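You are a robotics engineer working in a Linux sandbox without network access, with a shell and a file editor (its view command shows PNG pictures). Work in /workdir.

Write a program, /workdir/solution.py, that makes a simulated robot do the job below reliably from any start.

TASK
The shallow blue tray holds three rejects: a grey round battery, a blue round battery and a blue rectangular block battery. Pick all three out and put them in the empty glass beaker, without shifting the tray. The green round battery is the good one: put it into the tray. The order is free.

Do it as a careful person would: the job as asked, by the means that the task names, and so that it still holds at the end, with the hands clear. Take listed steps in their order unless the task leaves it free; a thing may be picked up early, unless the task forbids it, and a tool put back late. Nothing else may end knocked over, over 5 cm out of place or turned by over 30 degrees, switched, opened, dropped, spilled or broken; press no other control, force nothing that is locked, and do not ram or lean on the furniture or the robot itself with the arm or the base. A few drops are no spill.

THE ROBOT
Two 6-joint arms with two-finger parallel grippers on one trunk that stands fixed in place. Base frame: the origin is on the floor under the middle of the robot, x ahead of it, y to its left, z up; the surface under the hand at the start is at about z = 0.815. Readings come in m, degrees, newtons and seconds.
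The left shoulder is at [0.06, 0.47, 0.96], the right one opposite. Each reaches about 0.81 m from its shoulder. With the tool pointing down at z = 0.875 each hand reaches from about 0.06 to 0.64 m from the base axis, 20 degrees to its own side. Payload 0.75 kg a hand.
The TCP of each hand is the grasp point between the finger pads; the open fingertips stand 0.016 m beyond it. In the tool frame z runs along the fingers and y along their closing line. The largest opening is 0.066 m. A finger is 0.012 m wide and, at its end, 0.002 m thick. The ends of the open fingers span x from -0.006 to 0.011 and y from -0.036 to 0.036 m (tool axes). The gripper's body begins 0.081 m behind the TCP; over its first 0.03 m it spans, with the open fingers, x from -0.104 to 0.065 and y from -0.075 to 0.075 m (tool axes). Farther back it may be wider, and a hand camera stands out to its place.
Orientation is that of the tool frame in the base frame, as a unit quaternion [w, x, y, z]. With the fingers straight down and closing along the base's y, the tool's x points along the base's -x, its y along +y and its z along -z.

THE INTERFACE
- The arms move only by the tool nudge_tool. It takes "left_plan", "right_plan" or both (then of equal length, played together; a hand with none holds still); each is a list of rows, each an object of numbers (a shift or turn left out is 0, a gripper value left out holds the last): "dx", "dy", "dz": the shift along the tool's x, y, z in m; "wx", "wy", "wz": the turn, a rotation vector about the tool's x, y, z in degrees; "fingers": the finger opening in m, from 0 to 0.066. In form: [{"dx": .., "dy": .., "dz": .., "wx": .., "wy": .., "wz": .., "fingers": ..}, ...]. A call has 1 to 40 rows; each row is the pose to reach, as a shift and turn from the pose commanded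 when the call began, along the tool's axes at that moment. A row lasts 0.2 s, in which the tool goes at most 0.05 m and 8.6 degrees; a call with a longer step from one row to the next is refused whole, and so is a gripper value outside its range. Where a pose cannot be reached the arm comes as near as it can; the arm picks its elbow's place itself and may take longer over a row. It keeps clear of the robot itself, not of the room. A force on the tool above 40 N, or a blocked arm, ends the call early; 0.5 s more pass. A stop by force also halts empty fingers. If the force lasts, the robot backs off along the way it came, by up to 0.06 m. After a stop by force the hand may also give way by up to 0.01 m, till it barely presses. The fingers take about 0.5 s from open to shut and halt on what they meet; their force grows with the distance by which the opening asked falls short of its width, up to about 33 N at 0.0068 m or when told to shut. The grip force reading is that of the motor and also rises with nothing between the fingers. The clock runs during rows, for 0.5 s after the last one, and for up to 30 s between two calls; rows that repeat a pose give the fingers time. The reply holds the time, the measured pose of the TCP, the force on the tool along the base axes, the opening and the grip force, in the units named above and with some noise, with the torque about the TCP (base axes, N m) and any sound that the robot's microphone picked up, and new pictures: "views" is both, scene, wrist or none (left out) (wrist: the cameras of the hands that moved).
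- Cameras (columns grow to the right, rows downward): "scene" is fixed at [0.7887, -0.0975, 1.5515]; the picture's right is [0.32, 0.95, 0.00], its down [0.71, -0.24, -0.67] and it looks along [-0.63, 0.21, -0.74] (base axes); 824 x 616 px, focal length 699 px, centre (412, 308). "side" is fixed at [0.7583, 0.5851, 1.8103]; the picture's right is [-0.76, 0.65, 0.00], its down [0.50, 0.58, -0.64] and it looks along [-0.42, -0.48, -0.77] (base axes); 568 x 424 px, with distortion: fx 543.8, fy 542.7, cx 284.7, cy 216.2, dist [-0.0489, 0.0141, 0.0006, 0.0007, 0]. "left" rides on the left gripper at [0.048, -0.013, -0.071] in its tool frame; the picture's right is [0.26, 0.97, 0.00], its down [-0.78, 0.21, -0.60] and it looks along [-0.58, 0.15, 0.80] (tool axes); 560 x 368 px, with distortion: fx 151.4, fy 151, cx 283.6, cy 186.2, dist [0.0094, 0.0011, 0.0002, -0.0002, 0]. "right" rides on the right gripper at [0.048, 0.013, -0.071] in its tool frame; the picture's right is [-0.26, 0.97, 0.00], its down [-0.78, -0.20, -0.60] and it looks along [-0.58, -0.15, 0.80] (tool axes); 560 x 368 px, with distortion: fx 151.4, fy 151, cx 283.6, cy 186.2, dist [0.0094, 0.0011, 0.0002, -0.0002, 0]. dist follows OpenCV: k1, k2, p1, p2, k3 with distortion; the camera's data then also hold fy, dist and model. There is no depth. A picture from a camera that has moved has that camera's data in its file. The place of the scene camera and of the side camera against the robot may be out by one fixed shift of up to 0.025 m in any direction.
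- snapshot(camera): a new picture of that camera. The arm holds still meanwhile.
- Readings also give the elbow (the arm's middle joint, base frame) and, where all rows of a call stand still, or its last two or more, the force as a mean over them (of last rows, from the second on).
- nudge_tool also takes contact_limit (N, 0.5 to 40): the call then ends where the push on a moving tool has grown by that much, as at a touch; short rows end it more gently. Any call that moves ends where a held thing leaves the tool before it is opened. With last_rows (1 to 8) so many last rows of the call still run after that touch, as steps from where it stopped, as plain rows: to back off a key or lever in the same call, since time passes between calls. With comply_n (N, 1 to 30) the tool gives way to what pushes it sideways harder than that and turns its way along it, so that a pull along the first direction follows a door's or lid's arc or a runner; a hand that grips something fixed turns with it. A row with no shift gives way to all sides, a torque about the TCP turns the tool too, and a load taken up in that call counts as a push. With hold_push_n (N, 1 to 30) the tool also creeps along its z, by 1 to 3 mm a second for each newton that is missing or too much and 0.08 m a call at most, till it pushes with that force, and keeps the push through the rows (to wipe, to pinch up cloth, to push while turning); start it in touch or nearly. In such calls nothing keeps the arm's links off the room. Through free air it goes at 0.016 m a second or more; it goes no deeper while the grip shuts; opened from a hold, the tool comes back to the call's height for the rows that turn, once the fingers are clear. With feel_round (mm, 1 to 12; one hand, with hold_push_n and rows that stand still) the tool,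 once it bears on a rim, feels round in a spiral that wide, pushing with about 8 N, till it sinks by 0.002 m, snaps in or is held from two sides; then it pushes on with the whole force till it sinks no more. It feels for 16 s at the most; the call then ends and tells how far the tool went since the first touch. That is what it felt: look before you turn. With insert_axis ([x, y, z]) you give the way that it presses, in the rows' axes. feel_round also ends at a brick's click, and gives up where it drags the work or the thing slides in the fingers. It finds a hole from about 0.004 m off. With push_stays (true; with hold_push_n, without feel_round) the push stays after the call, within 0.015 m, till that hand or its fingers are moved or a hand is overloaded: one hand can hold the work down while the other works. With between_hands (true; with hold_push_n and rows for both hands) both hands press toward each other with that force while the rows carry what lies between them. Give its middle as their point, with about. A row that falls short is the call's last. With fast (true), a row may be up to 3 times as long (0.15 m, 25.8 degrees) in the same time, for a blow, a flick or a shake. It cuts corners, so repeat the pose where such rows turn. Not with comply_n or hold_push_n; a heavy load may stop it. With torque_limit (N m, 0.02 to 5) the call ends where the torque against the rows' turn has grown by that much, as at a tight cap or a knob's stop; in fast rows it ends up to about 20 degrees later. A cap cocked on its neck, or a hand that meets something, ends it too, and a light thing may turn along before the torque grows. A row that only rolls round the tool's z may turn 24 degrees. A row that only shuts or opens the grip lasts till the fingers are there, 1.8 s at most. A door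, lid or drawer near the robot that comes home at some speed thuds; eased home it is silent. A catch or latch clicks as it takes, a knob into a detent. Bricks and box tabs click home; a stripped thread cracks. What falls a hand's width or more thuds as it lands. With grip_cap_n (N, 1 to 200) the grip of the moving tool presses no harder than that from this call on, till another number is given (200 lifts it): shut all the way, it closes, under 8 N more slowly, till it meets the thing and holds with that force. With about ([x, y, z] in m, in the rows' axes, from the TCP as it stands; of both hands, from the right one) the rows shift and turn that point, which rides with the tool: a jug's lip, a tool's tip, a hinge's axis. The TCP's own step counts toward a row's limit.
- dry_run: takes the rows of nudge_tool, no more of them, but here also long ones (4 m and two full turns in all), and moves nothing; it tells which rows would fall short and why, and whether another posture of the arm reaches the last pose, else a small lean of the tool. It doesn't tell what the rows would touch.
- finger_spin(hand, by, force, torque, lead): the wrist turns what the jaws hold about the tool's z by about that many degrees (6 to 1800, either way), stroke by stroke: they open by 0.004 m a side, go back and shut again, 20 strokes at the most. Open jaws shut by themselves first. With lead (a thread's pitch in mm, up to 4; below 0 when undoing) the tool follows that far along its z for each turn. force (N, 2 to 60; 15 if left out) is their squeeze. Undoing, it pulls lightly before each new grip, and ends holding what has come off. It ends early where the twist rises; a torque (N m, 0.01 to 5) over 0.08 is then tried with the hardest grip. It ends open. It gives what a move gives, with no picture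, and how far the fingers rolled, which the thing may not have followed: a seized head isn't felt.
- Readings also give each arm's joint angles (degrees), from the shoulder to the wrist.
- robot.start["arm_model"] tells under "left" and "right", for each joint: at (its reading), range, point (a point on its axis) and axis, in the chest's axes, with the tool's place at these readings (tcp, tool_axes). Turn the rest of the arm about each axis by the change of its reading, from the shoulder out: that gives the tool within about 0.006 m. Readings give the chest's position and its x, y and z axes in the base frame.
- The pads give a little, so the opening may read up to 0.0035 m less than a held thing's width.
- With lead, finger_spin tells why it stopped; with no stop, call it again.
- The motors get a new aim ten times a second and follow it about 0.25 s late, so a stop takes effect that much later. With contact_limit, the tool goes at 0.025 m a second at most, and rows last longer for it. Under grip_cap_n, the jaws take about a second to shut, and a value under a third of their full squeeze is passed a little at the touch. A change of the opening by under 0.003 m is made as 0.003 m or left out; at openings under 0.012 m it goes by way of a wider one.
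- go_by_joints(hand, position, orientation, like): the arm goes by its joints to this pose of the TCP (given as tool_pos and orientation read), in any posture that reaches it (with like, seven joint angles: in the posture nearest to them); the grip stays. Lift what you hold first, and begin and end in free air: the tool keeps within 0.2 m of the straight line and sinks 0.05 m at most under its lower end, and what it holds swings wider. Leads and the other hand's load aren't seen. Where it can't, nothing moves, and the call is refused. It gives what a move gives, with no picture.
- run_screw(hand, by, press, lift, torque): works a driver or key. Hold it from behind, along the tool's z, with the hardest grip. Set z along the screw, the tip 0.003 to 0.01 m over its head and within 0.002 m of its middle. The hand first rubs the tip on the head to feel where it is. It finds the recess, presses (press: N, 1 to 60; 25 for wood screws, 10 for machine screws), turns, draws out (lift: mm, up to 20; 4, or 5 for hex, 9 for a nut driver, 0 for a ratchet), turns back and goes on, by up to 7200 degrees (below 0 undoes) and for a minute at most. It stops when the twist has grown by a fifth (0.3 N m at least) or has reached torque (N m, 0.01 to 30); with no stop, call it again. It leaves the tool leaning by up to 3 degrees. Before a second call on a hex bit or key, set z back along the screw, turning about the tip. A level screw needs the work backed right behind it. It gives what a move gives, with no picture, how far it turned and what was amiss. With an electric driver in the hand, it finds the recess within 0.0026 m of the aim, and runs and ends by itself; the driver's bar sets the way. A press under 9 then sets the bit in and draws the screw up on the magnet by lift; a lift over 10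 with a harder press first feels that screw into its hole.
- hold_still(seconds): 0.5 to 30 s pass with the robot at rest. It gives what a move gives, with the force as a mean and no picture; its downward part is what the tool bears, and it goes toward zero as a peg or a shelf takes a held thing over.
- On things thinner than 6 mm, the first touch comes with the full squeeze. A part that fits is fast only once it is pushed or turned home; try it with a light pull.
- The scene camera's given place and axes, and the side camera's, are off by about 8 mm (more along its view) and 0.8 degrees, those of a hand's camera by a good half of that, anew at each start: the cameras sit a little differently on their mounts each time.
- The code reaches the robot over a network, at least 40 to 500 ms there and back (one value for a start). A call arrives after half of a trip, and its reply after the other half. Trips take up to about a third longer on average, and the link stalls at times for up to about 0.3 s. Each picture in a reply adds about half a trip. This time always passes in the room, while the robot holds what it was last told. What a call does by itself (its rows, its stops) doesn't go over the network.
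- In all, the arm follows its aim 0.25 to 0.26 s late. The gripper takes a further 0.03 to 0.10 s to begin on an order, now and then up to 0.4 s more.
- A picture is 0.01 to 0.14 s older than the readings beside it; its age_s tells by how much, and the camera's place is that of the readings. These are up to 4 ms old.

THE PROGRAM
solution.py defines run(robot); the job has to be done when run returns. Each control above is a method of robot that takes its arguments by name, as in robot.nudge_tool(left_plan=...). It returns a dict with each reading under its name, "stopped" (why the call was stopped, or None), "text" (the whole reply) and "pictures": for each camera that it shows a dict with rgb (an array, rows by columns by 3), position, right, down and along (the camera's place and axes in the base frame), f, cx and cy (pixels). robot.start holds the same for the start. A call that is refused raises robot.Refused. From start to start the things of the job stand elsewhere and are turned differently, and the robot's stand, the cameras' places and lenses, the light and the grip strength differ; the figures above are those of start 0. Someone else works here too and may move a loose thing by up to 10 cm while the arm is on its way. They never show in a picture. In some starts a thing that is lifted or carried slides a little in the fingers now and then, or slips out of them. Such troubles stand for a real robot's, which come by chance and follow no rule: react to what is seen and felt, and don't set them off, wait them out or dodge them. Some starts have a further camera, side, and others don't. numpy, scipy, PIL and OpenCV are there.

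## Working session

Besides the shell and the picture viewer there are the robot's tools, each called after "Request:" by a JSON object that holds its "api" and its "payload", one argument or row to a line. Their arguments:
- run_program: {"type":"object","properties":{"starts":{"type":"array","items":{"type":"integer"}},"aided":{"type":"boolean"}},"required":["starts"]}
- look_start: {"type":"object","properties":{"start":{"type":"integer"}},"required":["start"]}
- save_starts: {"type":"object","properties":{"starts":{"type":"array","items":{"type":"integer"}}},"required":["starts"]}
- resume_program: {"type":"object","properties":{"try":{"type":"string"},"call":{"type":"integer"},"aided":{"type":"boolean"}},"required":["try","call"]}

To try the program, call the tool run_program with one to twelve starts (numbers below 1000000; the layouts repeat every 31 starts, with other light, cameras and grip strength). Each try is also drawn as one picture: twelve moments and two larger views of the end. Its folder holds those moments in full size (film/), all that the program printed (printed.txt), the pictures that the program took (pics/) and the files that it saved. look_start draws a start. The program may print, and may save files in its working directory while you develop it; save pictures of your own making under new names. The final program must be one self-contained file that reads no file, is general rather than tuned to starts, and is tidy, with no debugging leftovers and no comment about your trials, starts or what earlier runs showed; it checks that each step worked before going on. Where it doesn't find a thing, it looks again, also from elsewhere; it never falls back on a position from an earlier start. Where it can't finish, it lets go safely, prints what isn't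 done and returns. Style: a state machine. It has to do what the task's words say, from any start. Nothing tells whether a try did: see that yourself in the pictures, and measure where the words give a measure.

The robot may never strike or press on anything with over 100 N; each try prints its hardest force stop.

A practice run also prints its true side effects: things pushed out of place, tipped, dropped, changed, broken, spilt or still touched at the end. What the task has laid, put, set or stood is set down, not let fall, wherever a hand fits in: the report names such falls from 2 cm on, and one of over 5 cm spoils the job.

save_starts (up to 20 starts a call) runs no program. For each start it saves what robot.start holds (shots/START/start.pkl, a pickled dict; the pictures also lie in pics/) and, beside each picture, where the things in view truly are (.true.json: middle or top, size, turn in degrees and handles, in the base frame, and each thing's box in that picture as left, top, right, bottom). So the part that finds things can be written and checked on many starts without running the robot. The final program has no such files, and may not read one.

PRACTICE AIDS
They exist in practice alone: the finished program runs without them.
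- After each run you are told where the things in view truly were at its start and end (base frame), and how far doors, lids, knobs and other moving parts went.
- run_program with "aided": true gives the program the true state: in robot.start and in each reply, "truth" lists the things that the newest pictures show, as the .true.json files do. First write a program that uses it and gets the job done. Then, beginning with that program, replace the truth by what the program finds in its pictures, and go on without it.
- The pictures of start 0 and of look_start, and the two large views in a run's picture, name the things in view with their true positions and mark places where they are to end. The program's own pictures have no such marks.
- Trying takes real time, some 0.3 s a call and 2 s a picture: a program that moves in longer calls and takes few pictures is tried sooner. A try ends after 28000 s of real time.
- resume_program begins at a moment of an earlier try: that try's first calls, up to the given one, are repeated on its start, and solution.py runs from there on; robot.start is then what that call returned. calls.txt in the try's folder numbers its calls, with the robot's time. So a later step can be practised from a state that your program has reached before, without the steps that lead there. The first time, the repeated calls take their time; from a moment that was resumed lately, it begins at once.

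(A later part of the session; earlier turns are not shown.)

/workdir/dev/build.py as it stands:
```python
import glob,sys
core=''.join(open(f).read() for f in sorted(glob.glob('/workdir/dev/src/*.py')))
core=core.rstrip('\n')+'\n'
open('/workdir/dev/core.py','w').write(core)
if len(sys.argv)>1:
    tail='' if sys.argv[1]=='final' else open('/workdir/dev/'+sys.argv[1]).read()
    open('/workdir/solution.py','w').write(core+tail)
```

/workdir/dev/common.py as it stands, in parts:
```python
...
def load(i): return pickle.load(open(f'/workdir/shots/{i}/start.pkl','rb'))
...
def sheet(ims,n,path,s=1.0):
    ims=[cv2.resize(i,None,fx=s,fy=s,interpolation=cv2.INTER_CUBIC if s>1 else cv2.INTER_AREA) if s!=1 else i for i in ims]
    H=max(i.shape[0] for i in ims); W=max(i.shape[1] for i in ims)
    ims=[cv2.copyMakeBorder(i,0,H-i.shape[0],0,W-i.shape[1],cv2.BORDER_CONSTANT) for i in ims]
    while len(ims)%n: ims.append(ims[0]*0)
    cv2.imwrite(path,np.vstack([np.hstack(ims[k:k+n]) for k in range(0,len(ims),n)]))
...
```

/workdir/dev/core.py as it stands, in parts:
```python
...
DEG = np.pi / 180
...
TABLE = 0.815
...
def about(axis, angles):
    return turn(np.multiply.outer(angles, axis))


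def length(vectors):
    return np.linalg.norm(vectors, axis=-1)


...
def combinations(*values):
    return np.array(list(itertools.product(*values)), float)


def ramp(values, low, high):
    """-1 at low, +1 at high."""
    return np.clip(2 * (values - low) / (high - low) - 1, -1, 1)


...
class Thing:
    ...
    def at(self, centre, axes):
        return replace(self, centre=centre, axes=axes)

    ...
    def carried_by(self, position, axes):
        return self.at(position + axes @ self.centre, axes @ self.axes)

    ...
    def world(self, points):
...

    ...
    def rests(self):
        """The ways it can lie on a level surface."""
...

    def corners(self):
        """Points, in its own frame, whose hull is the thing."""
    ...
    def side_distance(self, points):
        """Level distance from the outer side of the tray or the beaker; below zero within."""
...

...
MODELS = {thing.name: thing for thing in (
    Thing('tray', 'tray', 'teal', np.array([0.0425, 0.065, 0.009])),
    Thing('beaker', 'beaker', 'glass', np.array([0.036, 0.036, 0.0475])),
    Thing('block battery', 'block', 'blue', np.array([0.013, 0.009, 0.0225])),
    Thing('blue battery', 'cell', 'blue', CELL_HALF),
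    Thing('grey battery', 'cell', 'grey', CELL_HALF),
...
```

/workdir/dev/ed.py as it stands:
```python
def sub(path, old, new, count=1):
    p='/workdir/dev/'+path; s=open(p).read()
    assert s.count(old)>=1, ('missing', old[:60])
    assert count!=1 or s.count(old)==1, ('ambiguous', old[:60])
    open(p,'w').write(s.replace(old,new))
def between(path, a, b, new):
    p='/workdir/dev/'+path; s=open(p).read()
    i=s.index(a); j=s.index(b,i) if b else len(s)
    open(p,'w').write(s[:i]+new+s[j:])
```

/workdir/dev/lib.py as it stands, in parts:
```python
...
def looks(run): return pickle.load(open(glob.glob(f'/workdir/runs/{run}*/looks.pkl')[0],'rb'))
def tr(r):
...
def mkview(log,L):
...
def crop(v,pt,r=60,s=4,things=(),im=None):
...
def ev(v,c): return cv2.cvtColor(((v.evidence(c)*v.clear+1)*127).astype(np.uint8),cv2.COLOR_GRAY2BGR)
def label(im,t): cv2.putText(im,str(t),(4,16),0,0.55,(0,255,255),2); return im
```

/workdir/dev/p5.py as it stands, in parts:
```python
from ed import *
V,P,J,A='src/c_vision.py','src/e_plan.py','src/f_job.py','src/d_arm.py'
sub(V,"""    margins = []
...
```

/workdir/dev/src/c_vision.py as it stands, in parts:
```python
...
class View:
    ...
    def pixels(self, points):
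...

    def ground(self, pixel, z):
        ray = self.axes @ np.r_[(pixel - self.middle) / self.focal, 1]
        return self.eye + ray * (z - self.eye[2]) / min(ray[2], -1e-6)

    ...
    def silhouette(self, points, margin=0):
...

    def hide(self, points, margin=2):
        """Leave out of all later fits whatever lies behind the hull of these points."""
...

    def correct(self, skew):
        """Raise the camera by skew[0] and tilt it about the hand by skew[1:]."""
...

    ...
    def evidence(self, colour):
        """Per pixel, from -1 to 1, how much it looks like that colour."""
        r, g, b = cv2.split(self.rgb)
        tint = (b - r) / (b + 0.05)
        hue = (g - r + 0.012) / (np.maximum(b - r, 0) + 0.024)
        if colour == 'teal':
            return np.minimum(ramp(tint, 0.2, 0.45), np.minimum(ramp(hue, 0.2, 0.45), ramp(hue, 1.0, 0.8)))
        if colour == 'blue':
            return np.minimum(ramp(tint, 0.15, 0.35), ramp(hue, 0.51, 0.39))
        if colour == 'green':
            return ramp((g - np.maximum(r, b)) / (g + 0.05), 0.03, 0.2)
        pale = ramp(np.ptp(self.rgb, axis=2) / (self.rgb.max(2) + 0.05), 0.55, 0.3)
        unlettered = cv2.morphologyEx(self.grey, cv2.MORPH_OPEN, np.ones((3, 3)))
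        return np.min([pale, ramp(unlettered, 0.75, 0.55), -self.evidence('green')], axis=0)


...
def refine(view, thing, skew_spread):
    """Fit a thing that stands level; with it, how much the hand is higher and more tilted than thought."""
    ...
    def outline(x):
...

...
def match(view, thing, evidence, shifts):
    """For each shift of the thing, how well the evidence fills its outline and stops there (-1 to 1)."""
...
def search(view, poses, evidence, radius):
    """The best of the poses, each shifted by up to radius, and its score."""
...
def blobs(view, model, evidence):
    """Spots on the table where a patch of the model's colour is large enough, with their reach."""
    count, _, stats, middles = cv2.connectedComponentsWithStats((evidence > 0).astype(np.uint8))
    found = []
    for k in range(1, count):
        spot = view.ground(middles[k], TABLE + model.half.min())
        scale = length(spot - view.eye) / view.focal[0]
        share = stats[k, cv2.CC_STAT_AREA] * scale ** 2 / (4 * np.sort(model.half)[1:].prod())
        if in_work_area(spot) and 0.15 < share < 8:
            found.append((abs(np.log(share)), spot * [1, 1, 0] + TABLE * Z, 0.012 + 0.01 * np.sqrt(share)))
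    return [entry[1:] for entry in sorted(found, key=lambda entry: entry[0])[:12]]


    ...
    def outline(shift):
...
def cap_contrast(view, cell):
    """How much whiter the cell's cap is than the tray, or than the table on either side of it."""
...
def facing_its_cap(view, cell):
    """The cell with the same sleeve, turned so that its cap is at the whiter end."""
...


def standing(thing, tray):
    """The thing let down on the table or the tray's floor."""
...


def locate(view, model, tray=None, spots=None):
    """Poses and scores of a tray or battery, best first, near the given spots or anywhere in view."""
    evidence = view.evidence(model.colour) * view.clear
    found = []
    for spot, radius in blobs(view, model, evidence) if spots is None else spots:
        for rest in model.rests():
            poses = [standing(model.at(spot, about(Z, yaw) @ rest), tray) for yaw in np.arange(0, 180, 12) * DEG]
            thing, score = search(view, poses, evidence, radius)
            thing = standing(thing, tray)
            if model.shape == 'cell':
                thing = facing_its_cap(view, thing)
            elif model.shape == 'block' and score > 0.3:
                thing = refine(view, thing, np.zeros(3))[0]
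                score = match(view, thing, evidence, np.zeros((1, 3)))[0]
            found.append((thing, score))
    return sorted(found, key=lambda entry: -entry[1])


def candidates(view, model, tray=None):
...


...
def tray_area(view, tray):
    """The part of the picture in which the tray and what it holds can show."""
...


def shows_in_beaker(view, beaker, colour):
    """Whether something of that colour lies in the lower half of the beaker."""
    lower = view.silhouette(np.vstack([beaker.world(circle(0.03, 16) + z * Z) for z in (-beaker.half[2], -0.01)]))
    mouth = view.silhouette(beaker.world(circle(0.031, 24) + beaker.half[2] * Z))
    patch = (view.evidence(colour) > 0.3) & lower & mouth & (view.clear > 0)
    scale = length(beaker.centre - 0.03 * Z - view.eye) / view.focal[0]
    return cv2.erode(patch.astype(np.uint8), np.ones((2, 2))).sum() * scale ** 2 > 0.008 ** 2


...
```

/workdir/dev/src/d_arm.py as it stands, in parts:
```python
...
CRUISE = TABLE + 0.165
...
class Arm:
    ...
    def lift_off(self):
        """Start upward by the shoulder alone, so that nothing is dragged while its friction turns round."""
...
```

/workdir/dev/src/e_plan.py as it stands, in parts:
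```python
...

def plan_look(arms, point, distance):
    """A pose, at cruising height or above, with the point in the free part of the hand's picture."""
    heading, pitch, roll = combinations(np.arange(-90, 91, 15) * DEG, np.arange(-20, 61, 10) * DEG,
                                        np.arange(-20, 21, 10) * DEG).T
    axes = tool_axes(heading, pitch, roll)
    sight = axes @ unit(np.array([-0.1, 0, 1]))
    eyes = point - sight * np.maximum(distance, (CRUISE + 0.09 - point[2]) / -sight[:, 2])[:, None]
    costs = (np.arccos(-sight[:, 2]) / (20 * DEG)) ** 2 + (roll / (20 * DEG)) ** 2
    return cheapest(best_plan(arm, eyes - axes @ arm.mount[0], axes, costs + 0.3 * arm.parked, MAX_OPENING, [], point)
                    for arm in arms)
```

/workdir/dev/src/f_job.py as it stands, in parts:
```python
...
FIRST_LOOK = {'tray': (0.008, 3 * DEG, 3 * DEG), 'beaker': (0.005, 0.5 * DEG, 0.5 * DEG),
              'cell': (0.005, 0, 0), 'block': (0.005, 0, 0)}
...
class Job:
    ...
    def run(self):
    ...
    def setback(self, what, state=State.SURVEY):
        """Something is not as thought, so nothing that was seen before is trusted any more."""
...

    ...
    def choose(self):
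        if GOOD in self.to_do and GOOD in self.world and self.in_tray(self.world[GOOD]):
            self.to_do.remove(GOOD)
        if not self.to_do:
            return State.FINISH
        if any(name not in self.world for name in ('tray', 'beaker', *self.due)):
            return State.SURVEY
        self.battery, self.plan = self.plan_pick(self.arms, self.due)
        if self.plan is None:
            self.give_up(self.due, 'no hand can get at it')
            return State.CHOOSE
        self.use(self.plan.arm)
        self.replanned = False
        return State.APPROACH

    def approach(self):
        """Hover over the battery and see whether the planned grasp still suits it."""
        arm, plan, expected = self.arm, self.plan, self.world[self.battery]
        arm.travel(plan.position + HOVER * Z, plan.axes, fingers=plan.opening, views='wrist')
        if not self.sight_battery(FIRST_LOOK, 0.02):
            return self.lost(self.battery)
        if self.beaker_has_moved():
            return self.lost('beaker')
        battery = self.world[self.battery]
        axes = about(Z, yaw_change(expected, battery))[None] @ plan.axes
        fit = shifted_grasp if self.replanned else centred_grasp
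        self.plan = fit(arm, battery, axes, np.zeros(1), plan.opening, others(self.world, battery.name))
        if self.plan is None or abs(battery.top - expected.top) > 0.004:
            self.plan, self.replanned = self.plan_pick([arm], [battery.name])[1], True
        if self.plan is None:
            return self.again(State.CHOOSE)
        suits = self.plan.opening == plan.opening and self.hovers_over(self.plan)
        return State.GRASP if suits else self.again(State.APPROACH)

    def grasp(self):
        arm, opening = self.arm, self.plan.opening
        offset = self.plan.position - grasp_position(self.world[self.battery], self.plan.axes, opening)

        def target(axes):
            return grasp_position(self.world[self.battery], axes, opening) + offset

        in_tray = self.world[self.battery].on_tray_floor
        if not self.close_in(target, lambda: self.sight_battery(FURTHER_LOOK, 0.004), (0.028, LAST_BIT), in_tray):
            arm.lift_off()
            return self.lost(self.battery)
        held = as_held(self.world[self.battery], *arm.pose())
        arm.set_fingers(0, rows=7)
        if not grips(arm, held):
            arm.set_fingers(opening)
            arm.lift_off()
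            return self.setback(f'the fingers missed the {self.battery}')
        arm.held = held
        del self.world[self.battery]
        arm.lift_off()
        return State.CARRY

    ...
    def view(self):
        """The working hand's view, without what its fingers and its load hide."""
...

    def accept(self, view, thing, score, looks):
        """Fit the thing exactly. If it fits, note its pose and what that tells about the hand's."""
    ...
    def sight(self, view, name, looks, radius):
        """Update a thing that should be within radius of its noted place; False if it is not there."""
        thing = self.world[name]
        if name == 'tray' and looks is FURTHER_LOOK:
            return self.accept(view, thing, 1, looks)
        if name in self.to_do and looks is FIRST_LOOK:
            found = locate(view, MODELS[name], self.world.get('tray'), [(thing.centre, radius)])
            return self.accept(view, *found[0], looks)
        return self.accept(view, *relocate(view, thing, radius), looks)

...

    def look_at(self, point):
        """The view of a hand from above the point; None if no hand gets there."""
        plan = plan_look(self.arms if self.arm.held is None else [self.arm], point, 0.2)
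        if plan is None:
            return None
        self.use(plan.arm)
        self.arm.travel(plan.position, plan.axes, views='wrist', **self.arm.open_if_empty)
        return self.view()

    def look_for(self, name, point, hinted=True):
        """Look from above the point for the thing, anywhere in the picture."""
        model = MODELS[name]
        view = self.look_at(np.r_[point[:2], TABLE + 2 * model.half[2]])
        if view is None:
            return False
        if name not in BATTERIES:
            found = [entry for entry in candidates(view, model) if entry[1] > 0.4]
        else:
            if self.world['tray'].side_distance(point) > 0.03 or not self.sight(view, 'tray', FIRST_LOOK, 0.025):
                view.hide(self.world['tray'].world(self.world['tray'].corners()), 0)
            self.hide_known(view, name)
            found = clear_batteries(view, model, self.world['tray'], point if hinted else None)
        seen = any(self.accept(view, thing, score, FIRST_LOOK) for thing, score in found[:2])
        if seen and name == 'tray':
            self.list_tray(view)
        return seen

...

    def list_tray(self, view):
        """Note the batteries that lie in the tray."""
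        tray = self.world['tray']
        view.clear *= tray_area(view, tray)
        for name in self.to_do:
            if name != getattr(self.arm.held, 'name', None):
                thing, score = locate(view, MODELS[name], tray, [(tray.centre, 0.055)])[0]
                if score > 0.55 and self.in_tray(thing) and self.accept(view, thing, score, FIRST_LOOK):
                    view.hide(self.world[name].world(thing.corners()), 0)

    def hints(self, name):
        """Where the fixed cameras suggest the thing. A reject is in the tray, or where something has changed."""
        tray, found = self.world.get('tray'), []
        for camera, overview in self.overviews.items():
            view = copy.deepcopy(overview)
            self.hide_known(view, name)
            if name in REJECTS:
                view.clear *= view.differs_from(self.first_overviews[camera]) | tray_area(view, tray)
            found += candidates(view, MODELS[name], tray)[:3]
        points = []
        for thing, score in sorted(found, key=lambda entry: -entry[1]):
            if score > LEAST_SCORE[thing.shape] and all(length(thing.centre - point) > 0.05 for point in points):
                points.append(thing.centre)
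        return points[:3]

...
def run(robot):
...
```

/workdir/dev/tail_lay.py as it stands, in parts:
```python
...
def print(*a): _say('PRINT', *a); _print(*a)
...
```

View /workdir/out/a.jpg

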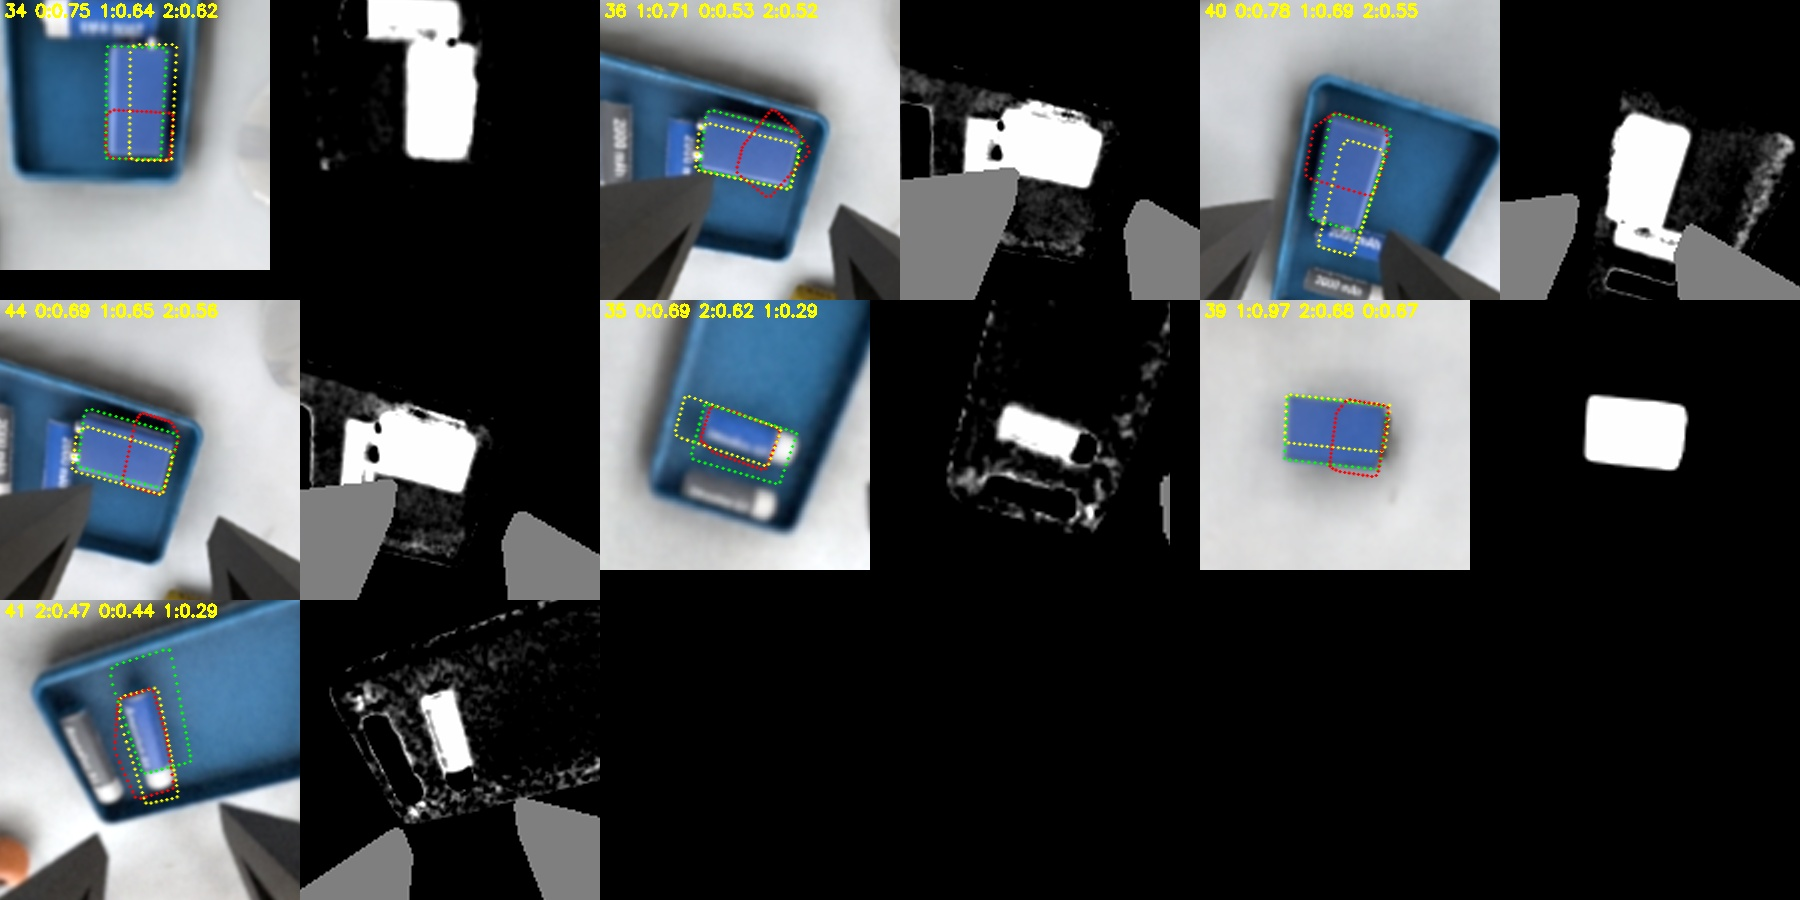

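```bash
cd /workdir/dev; cat > p6.py <<'EOF'
from ed import *
V,P,J,A='src/c_vision.py','src/e_plan.py','src/f_job.py','src/d_arm.py'
sub(V,"def locate(view, model, tray=None, spots=None):","def locate(view, model, tray=None, spots=None, rests=None):")
sub(V,"        for rest in model.rests():\n","        for rest in rests or model.rests():\n")
sub(V,"def shows_in_beaker(",'''def read_tray(view, models, tray):
    """Poses and scores of those of the like-coloured batteries that account best for that colour in the tray.

    Also returns the area that they account for.
    """
    best = [], 0
    for model in models:
        evidence = view.evidence(model.colour) * view.clear
        for battery, score in locate(view, model, tray, [(tray.centre, 0.055)]):
            if score < 0.5 or not battery.on_tray_floor:
                continue
            covered = view.silhouette(battery.outline(view.eye, 48)[0])
            area = evidence[covered].sum() * view.pixel_size(battery.centre) ** 2 - 0.01 ** 2
            if battery.shape == 'cell':
                area += 0.012 ** 2 * ramp(cap_contrast(view, battery), -0.1, 0.3)
            remainder = copy.copy(view)
            remainder.clear = view.clear * ~covered
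            more, more_area = read_tray(remainder, [each for each in models if each is not model], tray)
            if area + more_area > best[1]:
                best = [(battery, score), *more], area + more_area
    return best


def shows_in_beaker(''')
sub(V,"    def ground(self, pixel, z):",'''    def pixel_size(self, point):
        return (point - self.eye) @ self.axes[:, 2] / self.focal[0]

    def ground(self, pixel, z):''')
sub(V,"""        scale = length(spot - view.eye) / view.focal[0]
        share = stats[k, cv2.CC_STAT_AREA] * scale ** 2 / (4""","""        share = stats[k, cv2.CC_STAT_AREA] * view.pixel_size(spot) ** 2 / (4""")
sub(V,"""    scale = length(beaker.centre - 0.03 * Z - view.eye) / view.focal[0]
""","""    scale = view.pixel_size(beaker.centre - 0.03 * Z)
""")
between(J,"    def list_tray(","    def hints(",'''    def list_tray(self, view):
        """Note the batteries that lie in the tray."""
        tray = self.world['tray']
        view.clear *= tray_area(view, tray)
        wanted = [MODELS[name] for name in self.to_do if name != getattr(self.arm.held, 'name', None)]
        for colour in ('blue', 'green', 'grey'):
            for battery, score in read_tray(view, [model for model in wanted if model.colour == colour], tray)[0]:
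                if self.accept(view, battery, score, FIRST_LOOK):
                    view.hide(battery.world(battery.corners()), 0)

''')
sub(J,"[(thing.centre, radius)])\n","[(thing.centre, radius)], [thing.axes])\n")
sub(J,"        if self.plan is None or abs(battery.top - expected.top) > 0.004:\n","        if self.plan is None:\n")
EOF
python p6.py; python build.py; cat > t_tray.py <<'EOF'
# read_tray on every look from cruising height at the tray, against the truth
from lib import *
import os,time
from multiprocessing import Pool
runs=sorted(os.path.basename(os.path.dirname(p)) for p in glob.glob('/workdir/runs/0[12][0-9]*/looks.pkl') if os.path.basename(os.path.dirname(p))>='011')
if len(sys.argv)>1: runs=[r for r in runs if r.startswith(tuple(sys.argv[1:]))]
def one(run):
    log=pickle.load(open(f'/workdir/runs/{run}/log.pkl','rb')); LL=pickle.load(open(f'/workdir/runs/{run}/looks.pkl','rb')); out=[]; seen=[]
    for k,L in enumerate(LL[:-1]):
        idx,hand,mount,skew,(pos,ax),opening,world,held=L
        if 'tray' in world or 'tray' not in LL[k+1][6] or 'truth' not in log[idx][1]: continue
        T=tr(log[idx][1]); tt=[x for x in T if x['name']=='battery tray']
        if not tt: continue
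        v=mkview(log,L)
        if held: t=C.MODELS[held[0]].at(*held[1:]).carried_by(pos,ax); v.hide(t.world(t.corners()),3)
        tray,sk,_=C.refine(v,C.locate(v,C.MODELS['tray'])[0][0],C.FIRST_LOOK['tray']); v.correct(sk); v.clear*=C.tray_area(v,tray)
        off=tray.centre-tt[0]['centre']
        B=[(x['name'][:5],np.array(x['centre'])+off) for x in T if x['name'].startswith(('rech','block'))]
        B=[b for b in B if tray.side_distance(b[1])<0 and b[1][2]<0.87]
        key=np.sum([b[1]-tray.centre for b in B],0) if B else np.zeros(3)
        if any(np.abs(key-s).max()<0.002 for s in seen): continue
        seen.append(key); got=[]; t0=time.time()
        for colour in ('blue','green','grey'):
            for t,s in C.read_tray(v,[m for m in C.MODELS.values() if m.colour==colour and m.name!=(held or [0])[0]],tray)[0]:
                got.append((t,s)); v.hide(t.world(t.corners()),0)
        err=[min([C.length(t.centre-b[1]) for b in B if (b[0]=='block')==(t.shape=='block')]+[1]) for t,s in got]
        ok=len(got)==len(B) and max(err+[0])<0.006
        out.append((ok,run,idx,len(B),[(t.name[:4],round(float(s),2),round(e*1000)) for (t,s),e in zip(got,err)],label(crop(v,tray.centre,65,2,[(t,(0,0,255)) for t,s in got]),f'{run[:3]} {run[-2:]} {idx}'),time.time()-t0))
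    return out
with Pool(2) as p: R=sum(p.map(one,runs),[])
print(len(R),sum(r[0] for r in R),'time',max(r[6] for r in R))
for r in R:
    if not r[0]: print(r[1:5])
bad=[r[5] for r in R if not r[0]]
if bad: sheet(bad,6,'../out/a.jpg')
EOF
python t_tray.py
```

```text
80 63 time 2.759739398956299
('011_start1', 11, 3, [('bloc', 0.63, 19), ('blue', 0.89, 1), ('grey', 0.94, 2)])
('013_start8', 11, 3, [('blue', 0.92, 1), ('bloc', 0.56, 13), ('grey', 0.96, 1)])
('016_start30', 11, 3, [('bloc', 0.61, 14), ('blue', 0.91, 1), ('grey', 0.93, 1)])
('017_start22', 11, 3, [('bloc', 0.61, 20), ('blue', 0.88, 2), ('grey', 0.93, 4)])
('018_start35', 11, 3, [('bloc', 0.67, 18), ('blue', 0.82, 2), ('grey', 0.94, 2)])
('018_start35', 33, 3, [('bloc', 0.58, 12), ('blue', 0.51, 4), ('grey', 0.83, 2)])
('018_start35', 117, 1, [])
('018_start36', 11, 3, [('blue', 0.87, 1), ('bloc', 0.56, 13), ('grey', 0.94, 2)])
('018_start36', 33, 3, [('blue', 0.91, 2), ('bloc', 0.58, 13), ('grey', 0.86, 2)])
('018_start36', 84, 2, [('bloc', 0.58, 17), ('grey', 0.82, 2)])
('018_start36', 135, 1, [('bloc', 0.56, 16)])
('019_start1', 11, 3, [('bloc', 0.6, 19), ('blue', 0.9, 1), ('grey', 0.95, 2)])
('019_start3', 11, 3, [('bloc', 0.62, 19), ('blue', 0.88, 1), ('grey', 0.94, 1)])
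('019_start8', 11, 3, [('bloc', 0.57, 17), ('blue', 0.92, 1), ('grey', 0.97, 1)])
('020_start35', 11, 3, [('bloc', 0.65, 19), ('blue', 0.82, 1), ('grey', 0.93, 2)])
('020_start39', 34, 3, [('blue', 0.94, 1), ('bloc', 0.52, 15), ('grey', 0.86, 1)])
('020_start39', 90, 2, [('blue', 0.81, 10), ('grey', 0.88, 2)])
```

View /workdir/out/a.jpg

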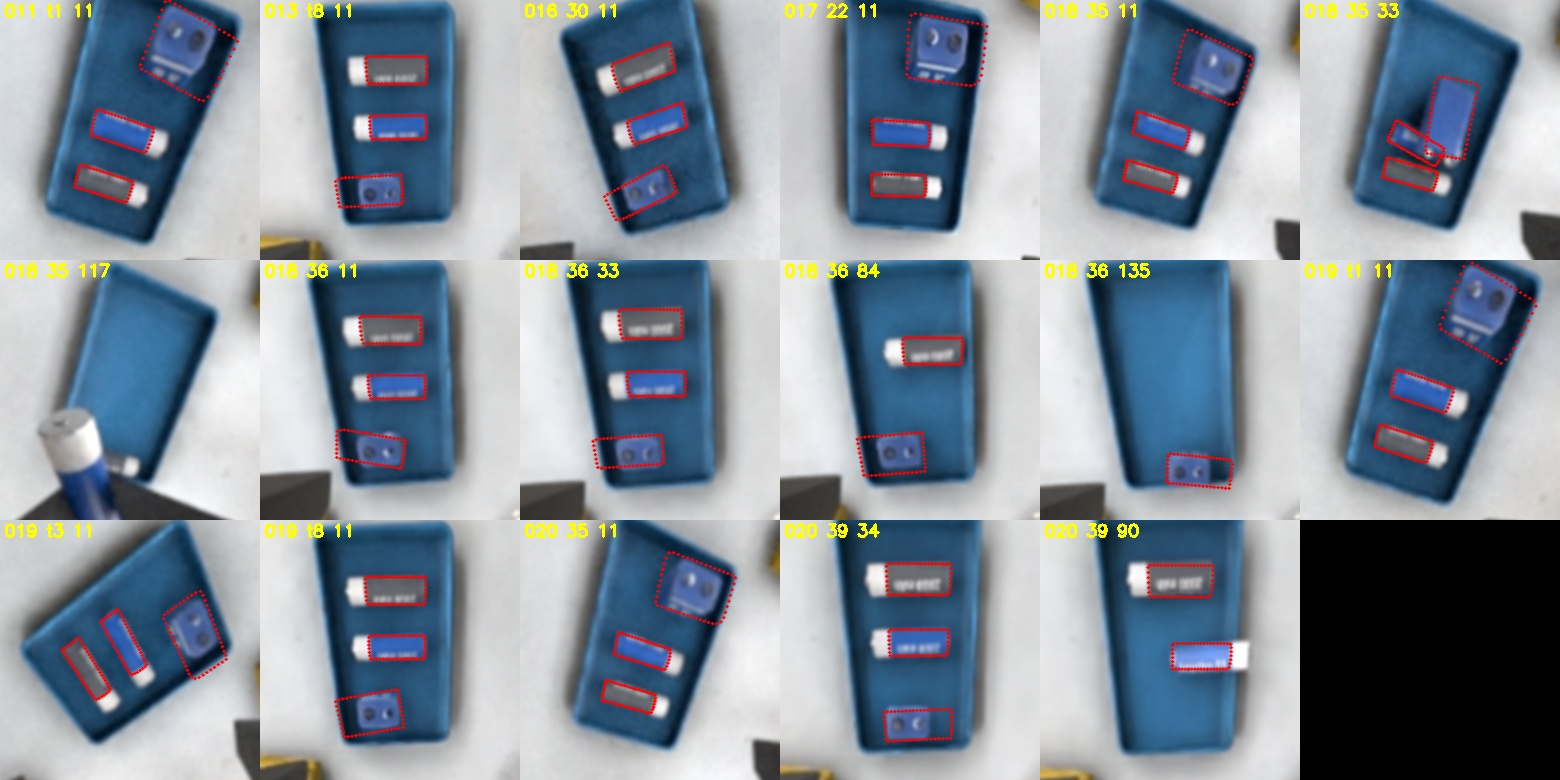

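```bash
cd /workdir/dev; python - <<'EOF'
from ed import *
V='src/c_vision.py'
sub(V,"area = evidence[covered].sum() * view.pixel_size(battery.centre) ** 2 - 0.01 ** 2","area = evidence[covered].sum() * (score * view.pixel_size(battery.centre)) ** 2 - 0.007 ** 2")
sub(V,"area += 0.012 ** 2 * ramp","area += 0.01 ** 2 * ramp")
sub(V,"Also returns the area that they account for.","Also returns the area that they account for, which counts the less the worse they fit.")
EOF
python build.py; python t_tray.py
```

```text
80 70 time 2.7961628437042236
('013_start8', 11, 3, [('bloc', 0.61, 17), ('blue', 0.92, 1), ('grey', 0.96, 1)])
('018_start35', 33, 3, [('bloc', 0.58, 12), ('blue', 0.51, 4), ('grey', 0.83, 2)])
('018_start35', 117, 1, [])
('018_start36', 11, 3, [('blue', 0.87, 1), ('bloc', 0.56, 13), ('grey', 0.94, 2)])
('018_start36', 33, 3, [('blue', 0.91, 2), ('bloc', 0.58, 13), ('grey', 0.86, 2)])
('018_start36', 84, 2, [('bloc', 0.58, 17), ('grey', 0.82, 2)])
('018_start36', 135, 1, [('bloc', 0.56, 16)])
('019_start8', 11, 3, [('bloc', 0.57, 17), ('blue', 0.92, 1), ('grey', 0.97, 1)])
('020_start39', 34, 3, [('blue', 0.94, 1), ('bloc', 0.52, 15), ('grey', 0.86, 1)])
('020_start39', 90, 2, [('blue', 0.81, 10), ('grey', 0.88, 2)])
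```

```bash
cd /workdir/dev; cat > t12.py <<'EOF'
from lib import *
ims=[]; M=C.MODELS['block battery']; cols=[(0,0,255),(0,255,0),(0,255,255)]
for run,idx in (('013_start8',11),('018_start36',11),('018_start36',135),('020_start39',34),('011_start1',11),('020_start31',34)):
    log=pickle.load(open(f'/workdir/runs/{run}/log.pkl','rb')); LL=pickle.load(open(f'/workdir/runs/{run}/looks.pkl','rb'))
    L=[L for L in LL if L[0]==idx][0]; v=mkview(log,L)
    tray,sk,_=C.refine(v,C.locate(v,C.MODELS['tray'])[0][0],C.FIRST_LOOK['tray']); v.correct(sk)
    R=C.locate(v,M,tray,[(tray.centre,0.055)]); c=R[0][0].centre
    rest=lambda t:{22:0,9:1,13:2}[int(t.half_height*1000+0.01)]
    b=cv2.cvtColor((np.clip(v.rgb[...,2],0,1)*255).astype(np.uint8),cv2.COLOR_GRAY2BGR)
    ims+=[label(crop(v,c,30,4,[(t,cols[rest(t)]) for t,s in R]),' '.join(f'{rest(t)}:{s:.2f}' for t,s in R)),crop(v,c,30,4,im=ev(v,'blue')),crop(v,c,30,4,im=b)]
    if idx==11 and run[:3]=='018':
        u=v.pixels(c[None])[0].round().astype(int); print((v.rgb[u[1]-3,u[0]-22:u[0]+22:2]*100).round().astype(int).T)
sheet(ims,6,'../out/a.jpg')
EOF
python t12.py
```

```text
[[88 83 64 15  1  3  5 16 33 30 27 26 23 22 23 24 25 26 21 13 10 12]
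 [89 85 72 24  7  8 11 25 43 41 37 36 33 33 33 34 35 36 30 24 24 27]
 [91 88 81 34 14 15 20 40 68 67 62 61 60 60 60 61 61 59 47 37 36 41]]
```

View /workdir/out/a.jpg

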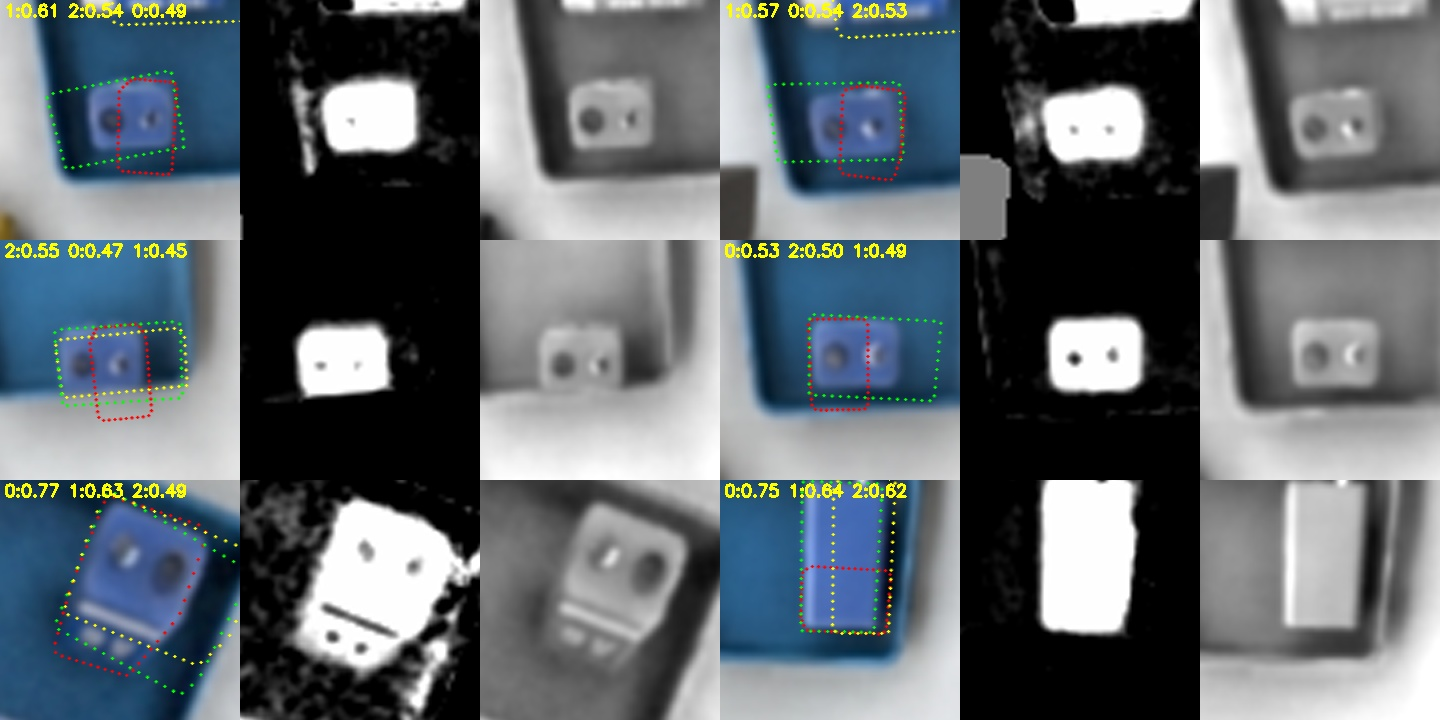

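```bash
cd /workdir/dev; python - <<'EOF'
from ed import *
V='src/c_vision.py'
between(V,"def locate(","def candidates(",'''def locate(view, model, tray=None, spots=None, rests=None):
    """Poses and scores of a tray or battery, best first, near the given spots or anywhere in view."""
    evidence = view.evidence(model.colour) * view.clear

    def best_near(spot, radius, rest):
        poses = [standing(model.at(spot, about(Z, yaw) @ rest), tray) for yaw in np.arange(0, 180, 12) * DEG]
        thing, score = search(view, poses, evidence, radius)
        return standing(thing, tray), score

    found = []
    for spot, radius in blobs(view, model, evidence) if spots is None else spots:
        for rest in rests or model.rests():
            thing, score = best_near(spot, radius, rest)
            if model.shape == 'cell':
                thing = facing_its_cap(view, thing)
            elif model.shape == 'block' and score > 0.3:
                # The silhouette of so tall a thing changes from place to place.
                thing = refine(view, best_near(thing.centre, 0.012, rest)[0], np.zeros(3))[0]
                score = match(view, thing, evidence, np.zeros((1, 3)))[0]
            found.append((thing, score))
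    return sorted(found, key=lambda entry: -entry[1])


''')
EOF
python build.py; cat >> t_tray.py <<'EOF'
for n in ('bloc','blue','grey'):
    S=[e for r in R for e in r[4] if e[0]==n]; print(n,'score',np.percentile([e[1] for e in S],[0,10,50])*100,'err',np.percentile([e[2] for e in S],[50,90,100]))
EOF
python t_tray.py; cp src/c_vision.py /tmp/cv.py; sed -i "s/return np.minimum(ramp(tint, 0.15, 0.35), ramp(hue, 0.51, 0.39))/return np.min([ramp(tint, 0.15, 0.35), ramp(hue, 0.51, 0.39), ramp(b, 0.12, 0.3)], axis=0)/" src/c_vision.py; python build.py; python t_tray.py
```

```text
80 77 time 2.9664182662963867
('018_start35', 33, 3, [('bloc', 0.58, 12), ('blue', 0.51, 4), ('grey', 0.83, 2)])
('018_start35', 117, 1, [])
('020_start39', 90, 2, [('blue', 0.81, 10), ('grey', 0.88, 2)])
bloc score [58.  69.5 83. ] err [ 2.  4. 12.]
blue score [51. 82. 91.] err [ 1.  2. 10.]
grey score [69.  84.3 93. ] err [2. 3. 5.]
80 77 time 2.7590584754943848
('018_start35', 33, 3, [('bloc', 0.58, 12), ('blue', 0.56, 4), ('grey', 0.83, 2)])
('018_start35', 117, 1, [])
('020_start39', 90, 2, [('blue', 0.81, 10), ('grey', 0.88, 2)])
bloc score [58.  75.5 86. ] err [ 2.  4. 12.]
blue score [56.  83.2 91. ] err [ 1.  2. 10.]
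grey score [69.  84.3 93. ] err [2. 3. 5.]
```

```bash
cd /workdir/dev; cat > p7.py <<'EOF'
from ed import *
V,P,J,A='src/c_vision.py','src/e_plan.py','src/f_job.py','src/d_arm.py'
between(P,"def plan_look(","    heading, pitch, roll = combinations(np.arange(-90, 91, 15)",'''def plan_look(arms, point, way):
    """A pose, at cruising height or above, that looks about that way and has the point clear of the fingers."""
''')
sub(P,"np.maximum(distance, (CRUISE","np.maximum(0.2, (CRUISE")
sub(P,"costs = (np.arccos(-sight[:, 2]) / (20 * DEG)) ** 2 + (roll","costs = (length(sight - way) / (20 * DEG)) ** 2 + (roll")
sub(J,"""    def look_at(self, point):
        \"\"\"The view of a hand from above the point; None if no hand gets there.\"\"\"
        plan = plan_look(self.arms if self.arm.held is None else [self.arm], point, 0.2)
""","""    def look_at(self, point, slant=0):
        \"\"\"The view of a hand from above the point; None if no hand gets there.

        A slanted look comes from another side after each setback.
        \"\"\"
        way = about(Z, 2.4 * self.setbacks) @ about(Y, slant) @ -Z
        plan = plan_look(self.arms if self.arm.held is None else [self.arm], point, way)
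""")
sub(J,"view = self.look_at(np.r_[point[:2], TABLE + 2 * model.half[2]])","view = self.look_at(np.r_[point[:2], TABLE + 2 * model.half[2]], 22 * DEG * (self.setbacks >= 2))")
sub(J,"""            arm.lift_off()
            return self.setback(f'the fingers missed the {self.battery}')
""","""            arm.lift_off()
            self.to_do.sort(key=lambda name: name == self.battery)
            return self.setback(f'the fingers missed the {self.battery}')
""")
EOF
python p7.py; python build.py tail_slip.py
```

```text
(no output)
```

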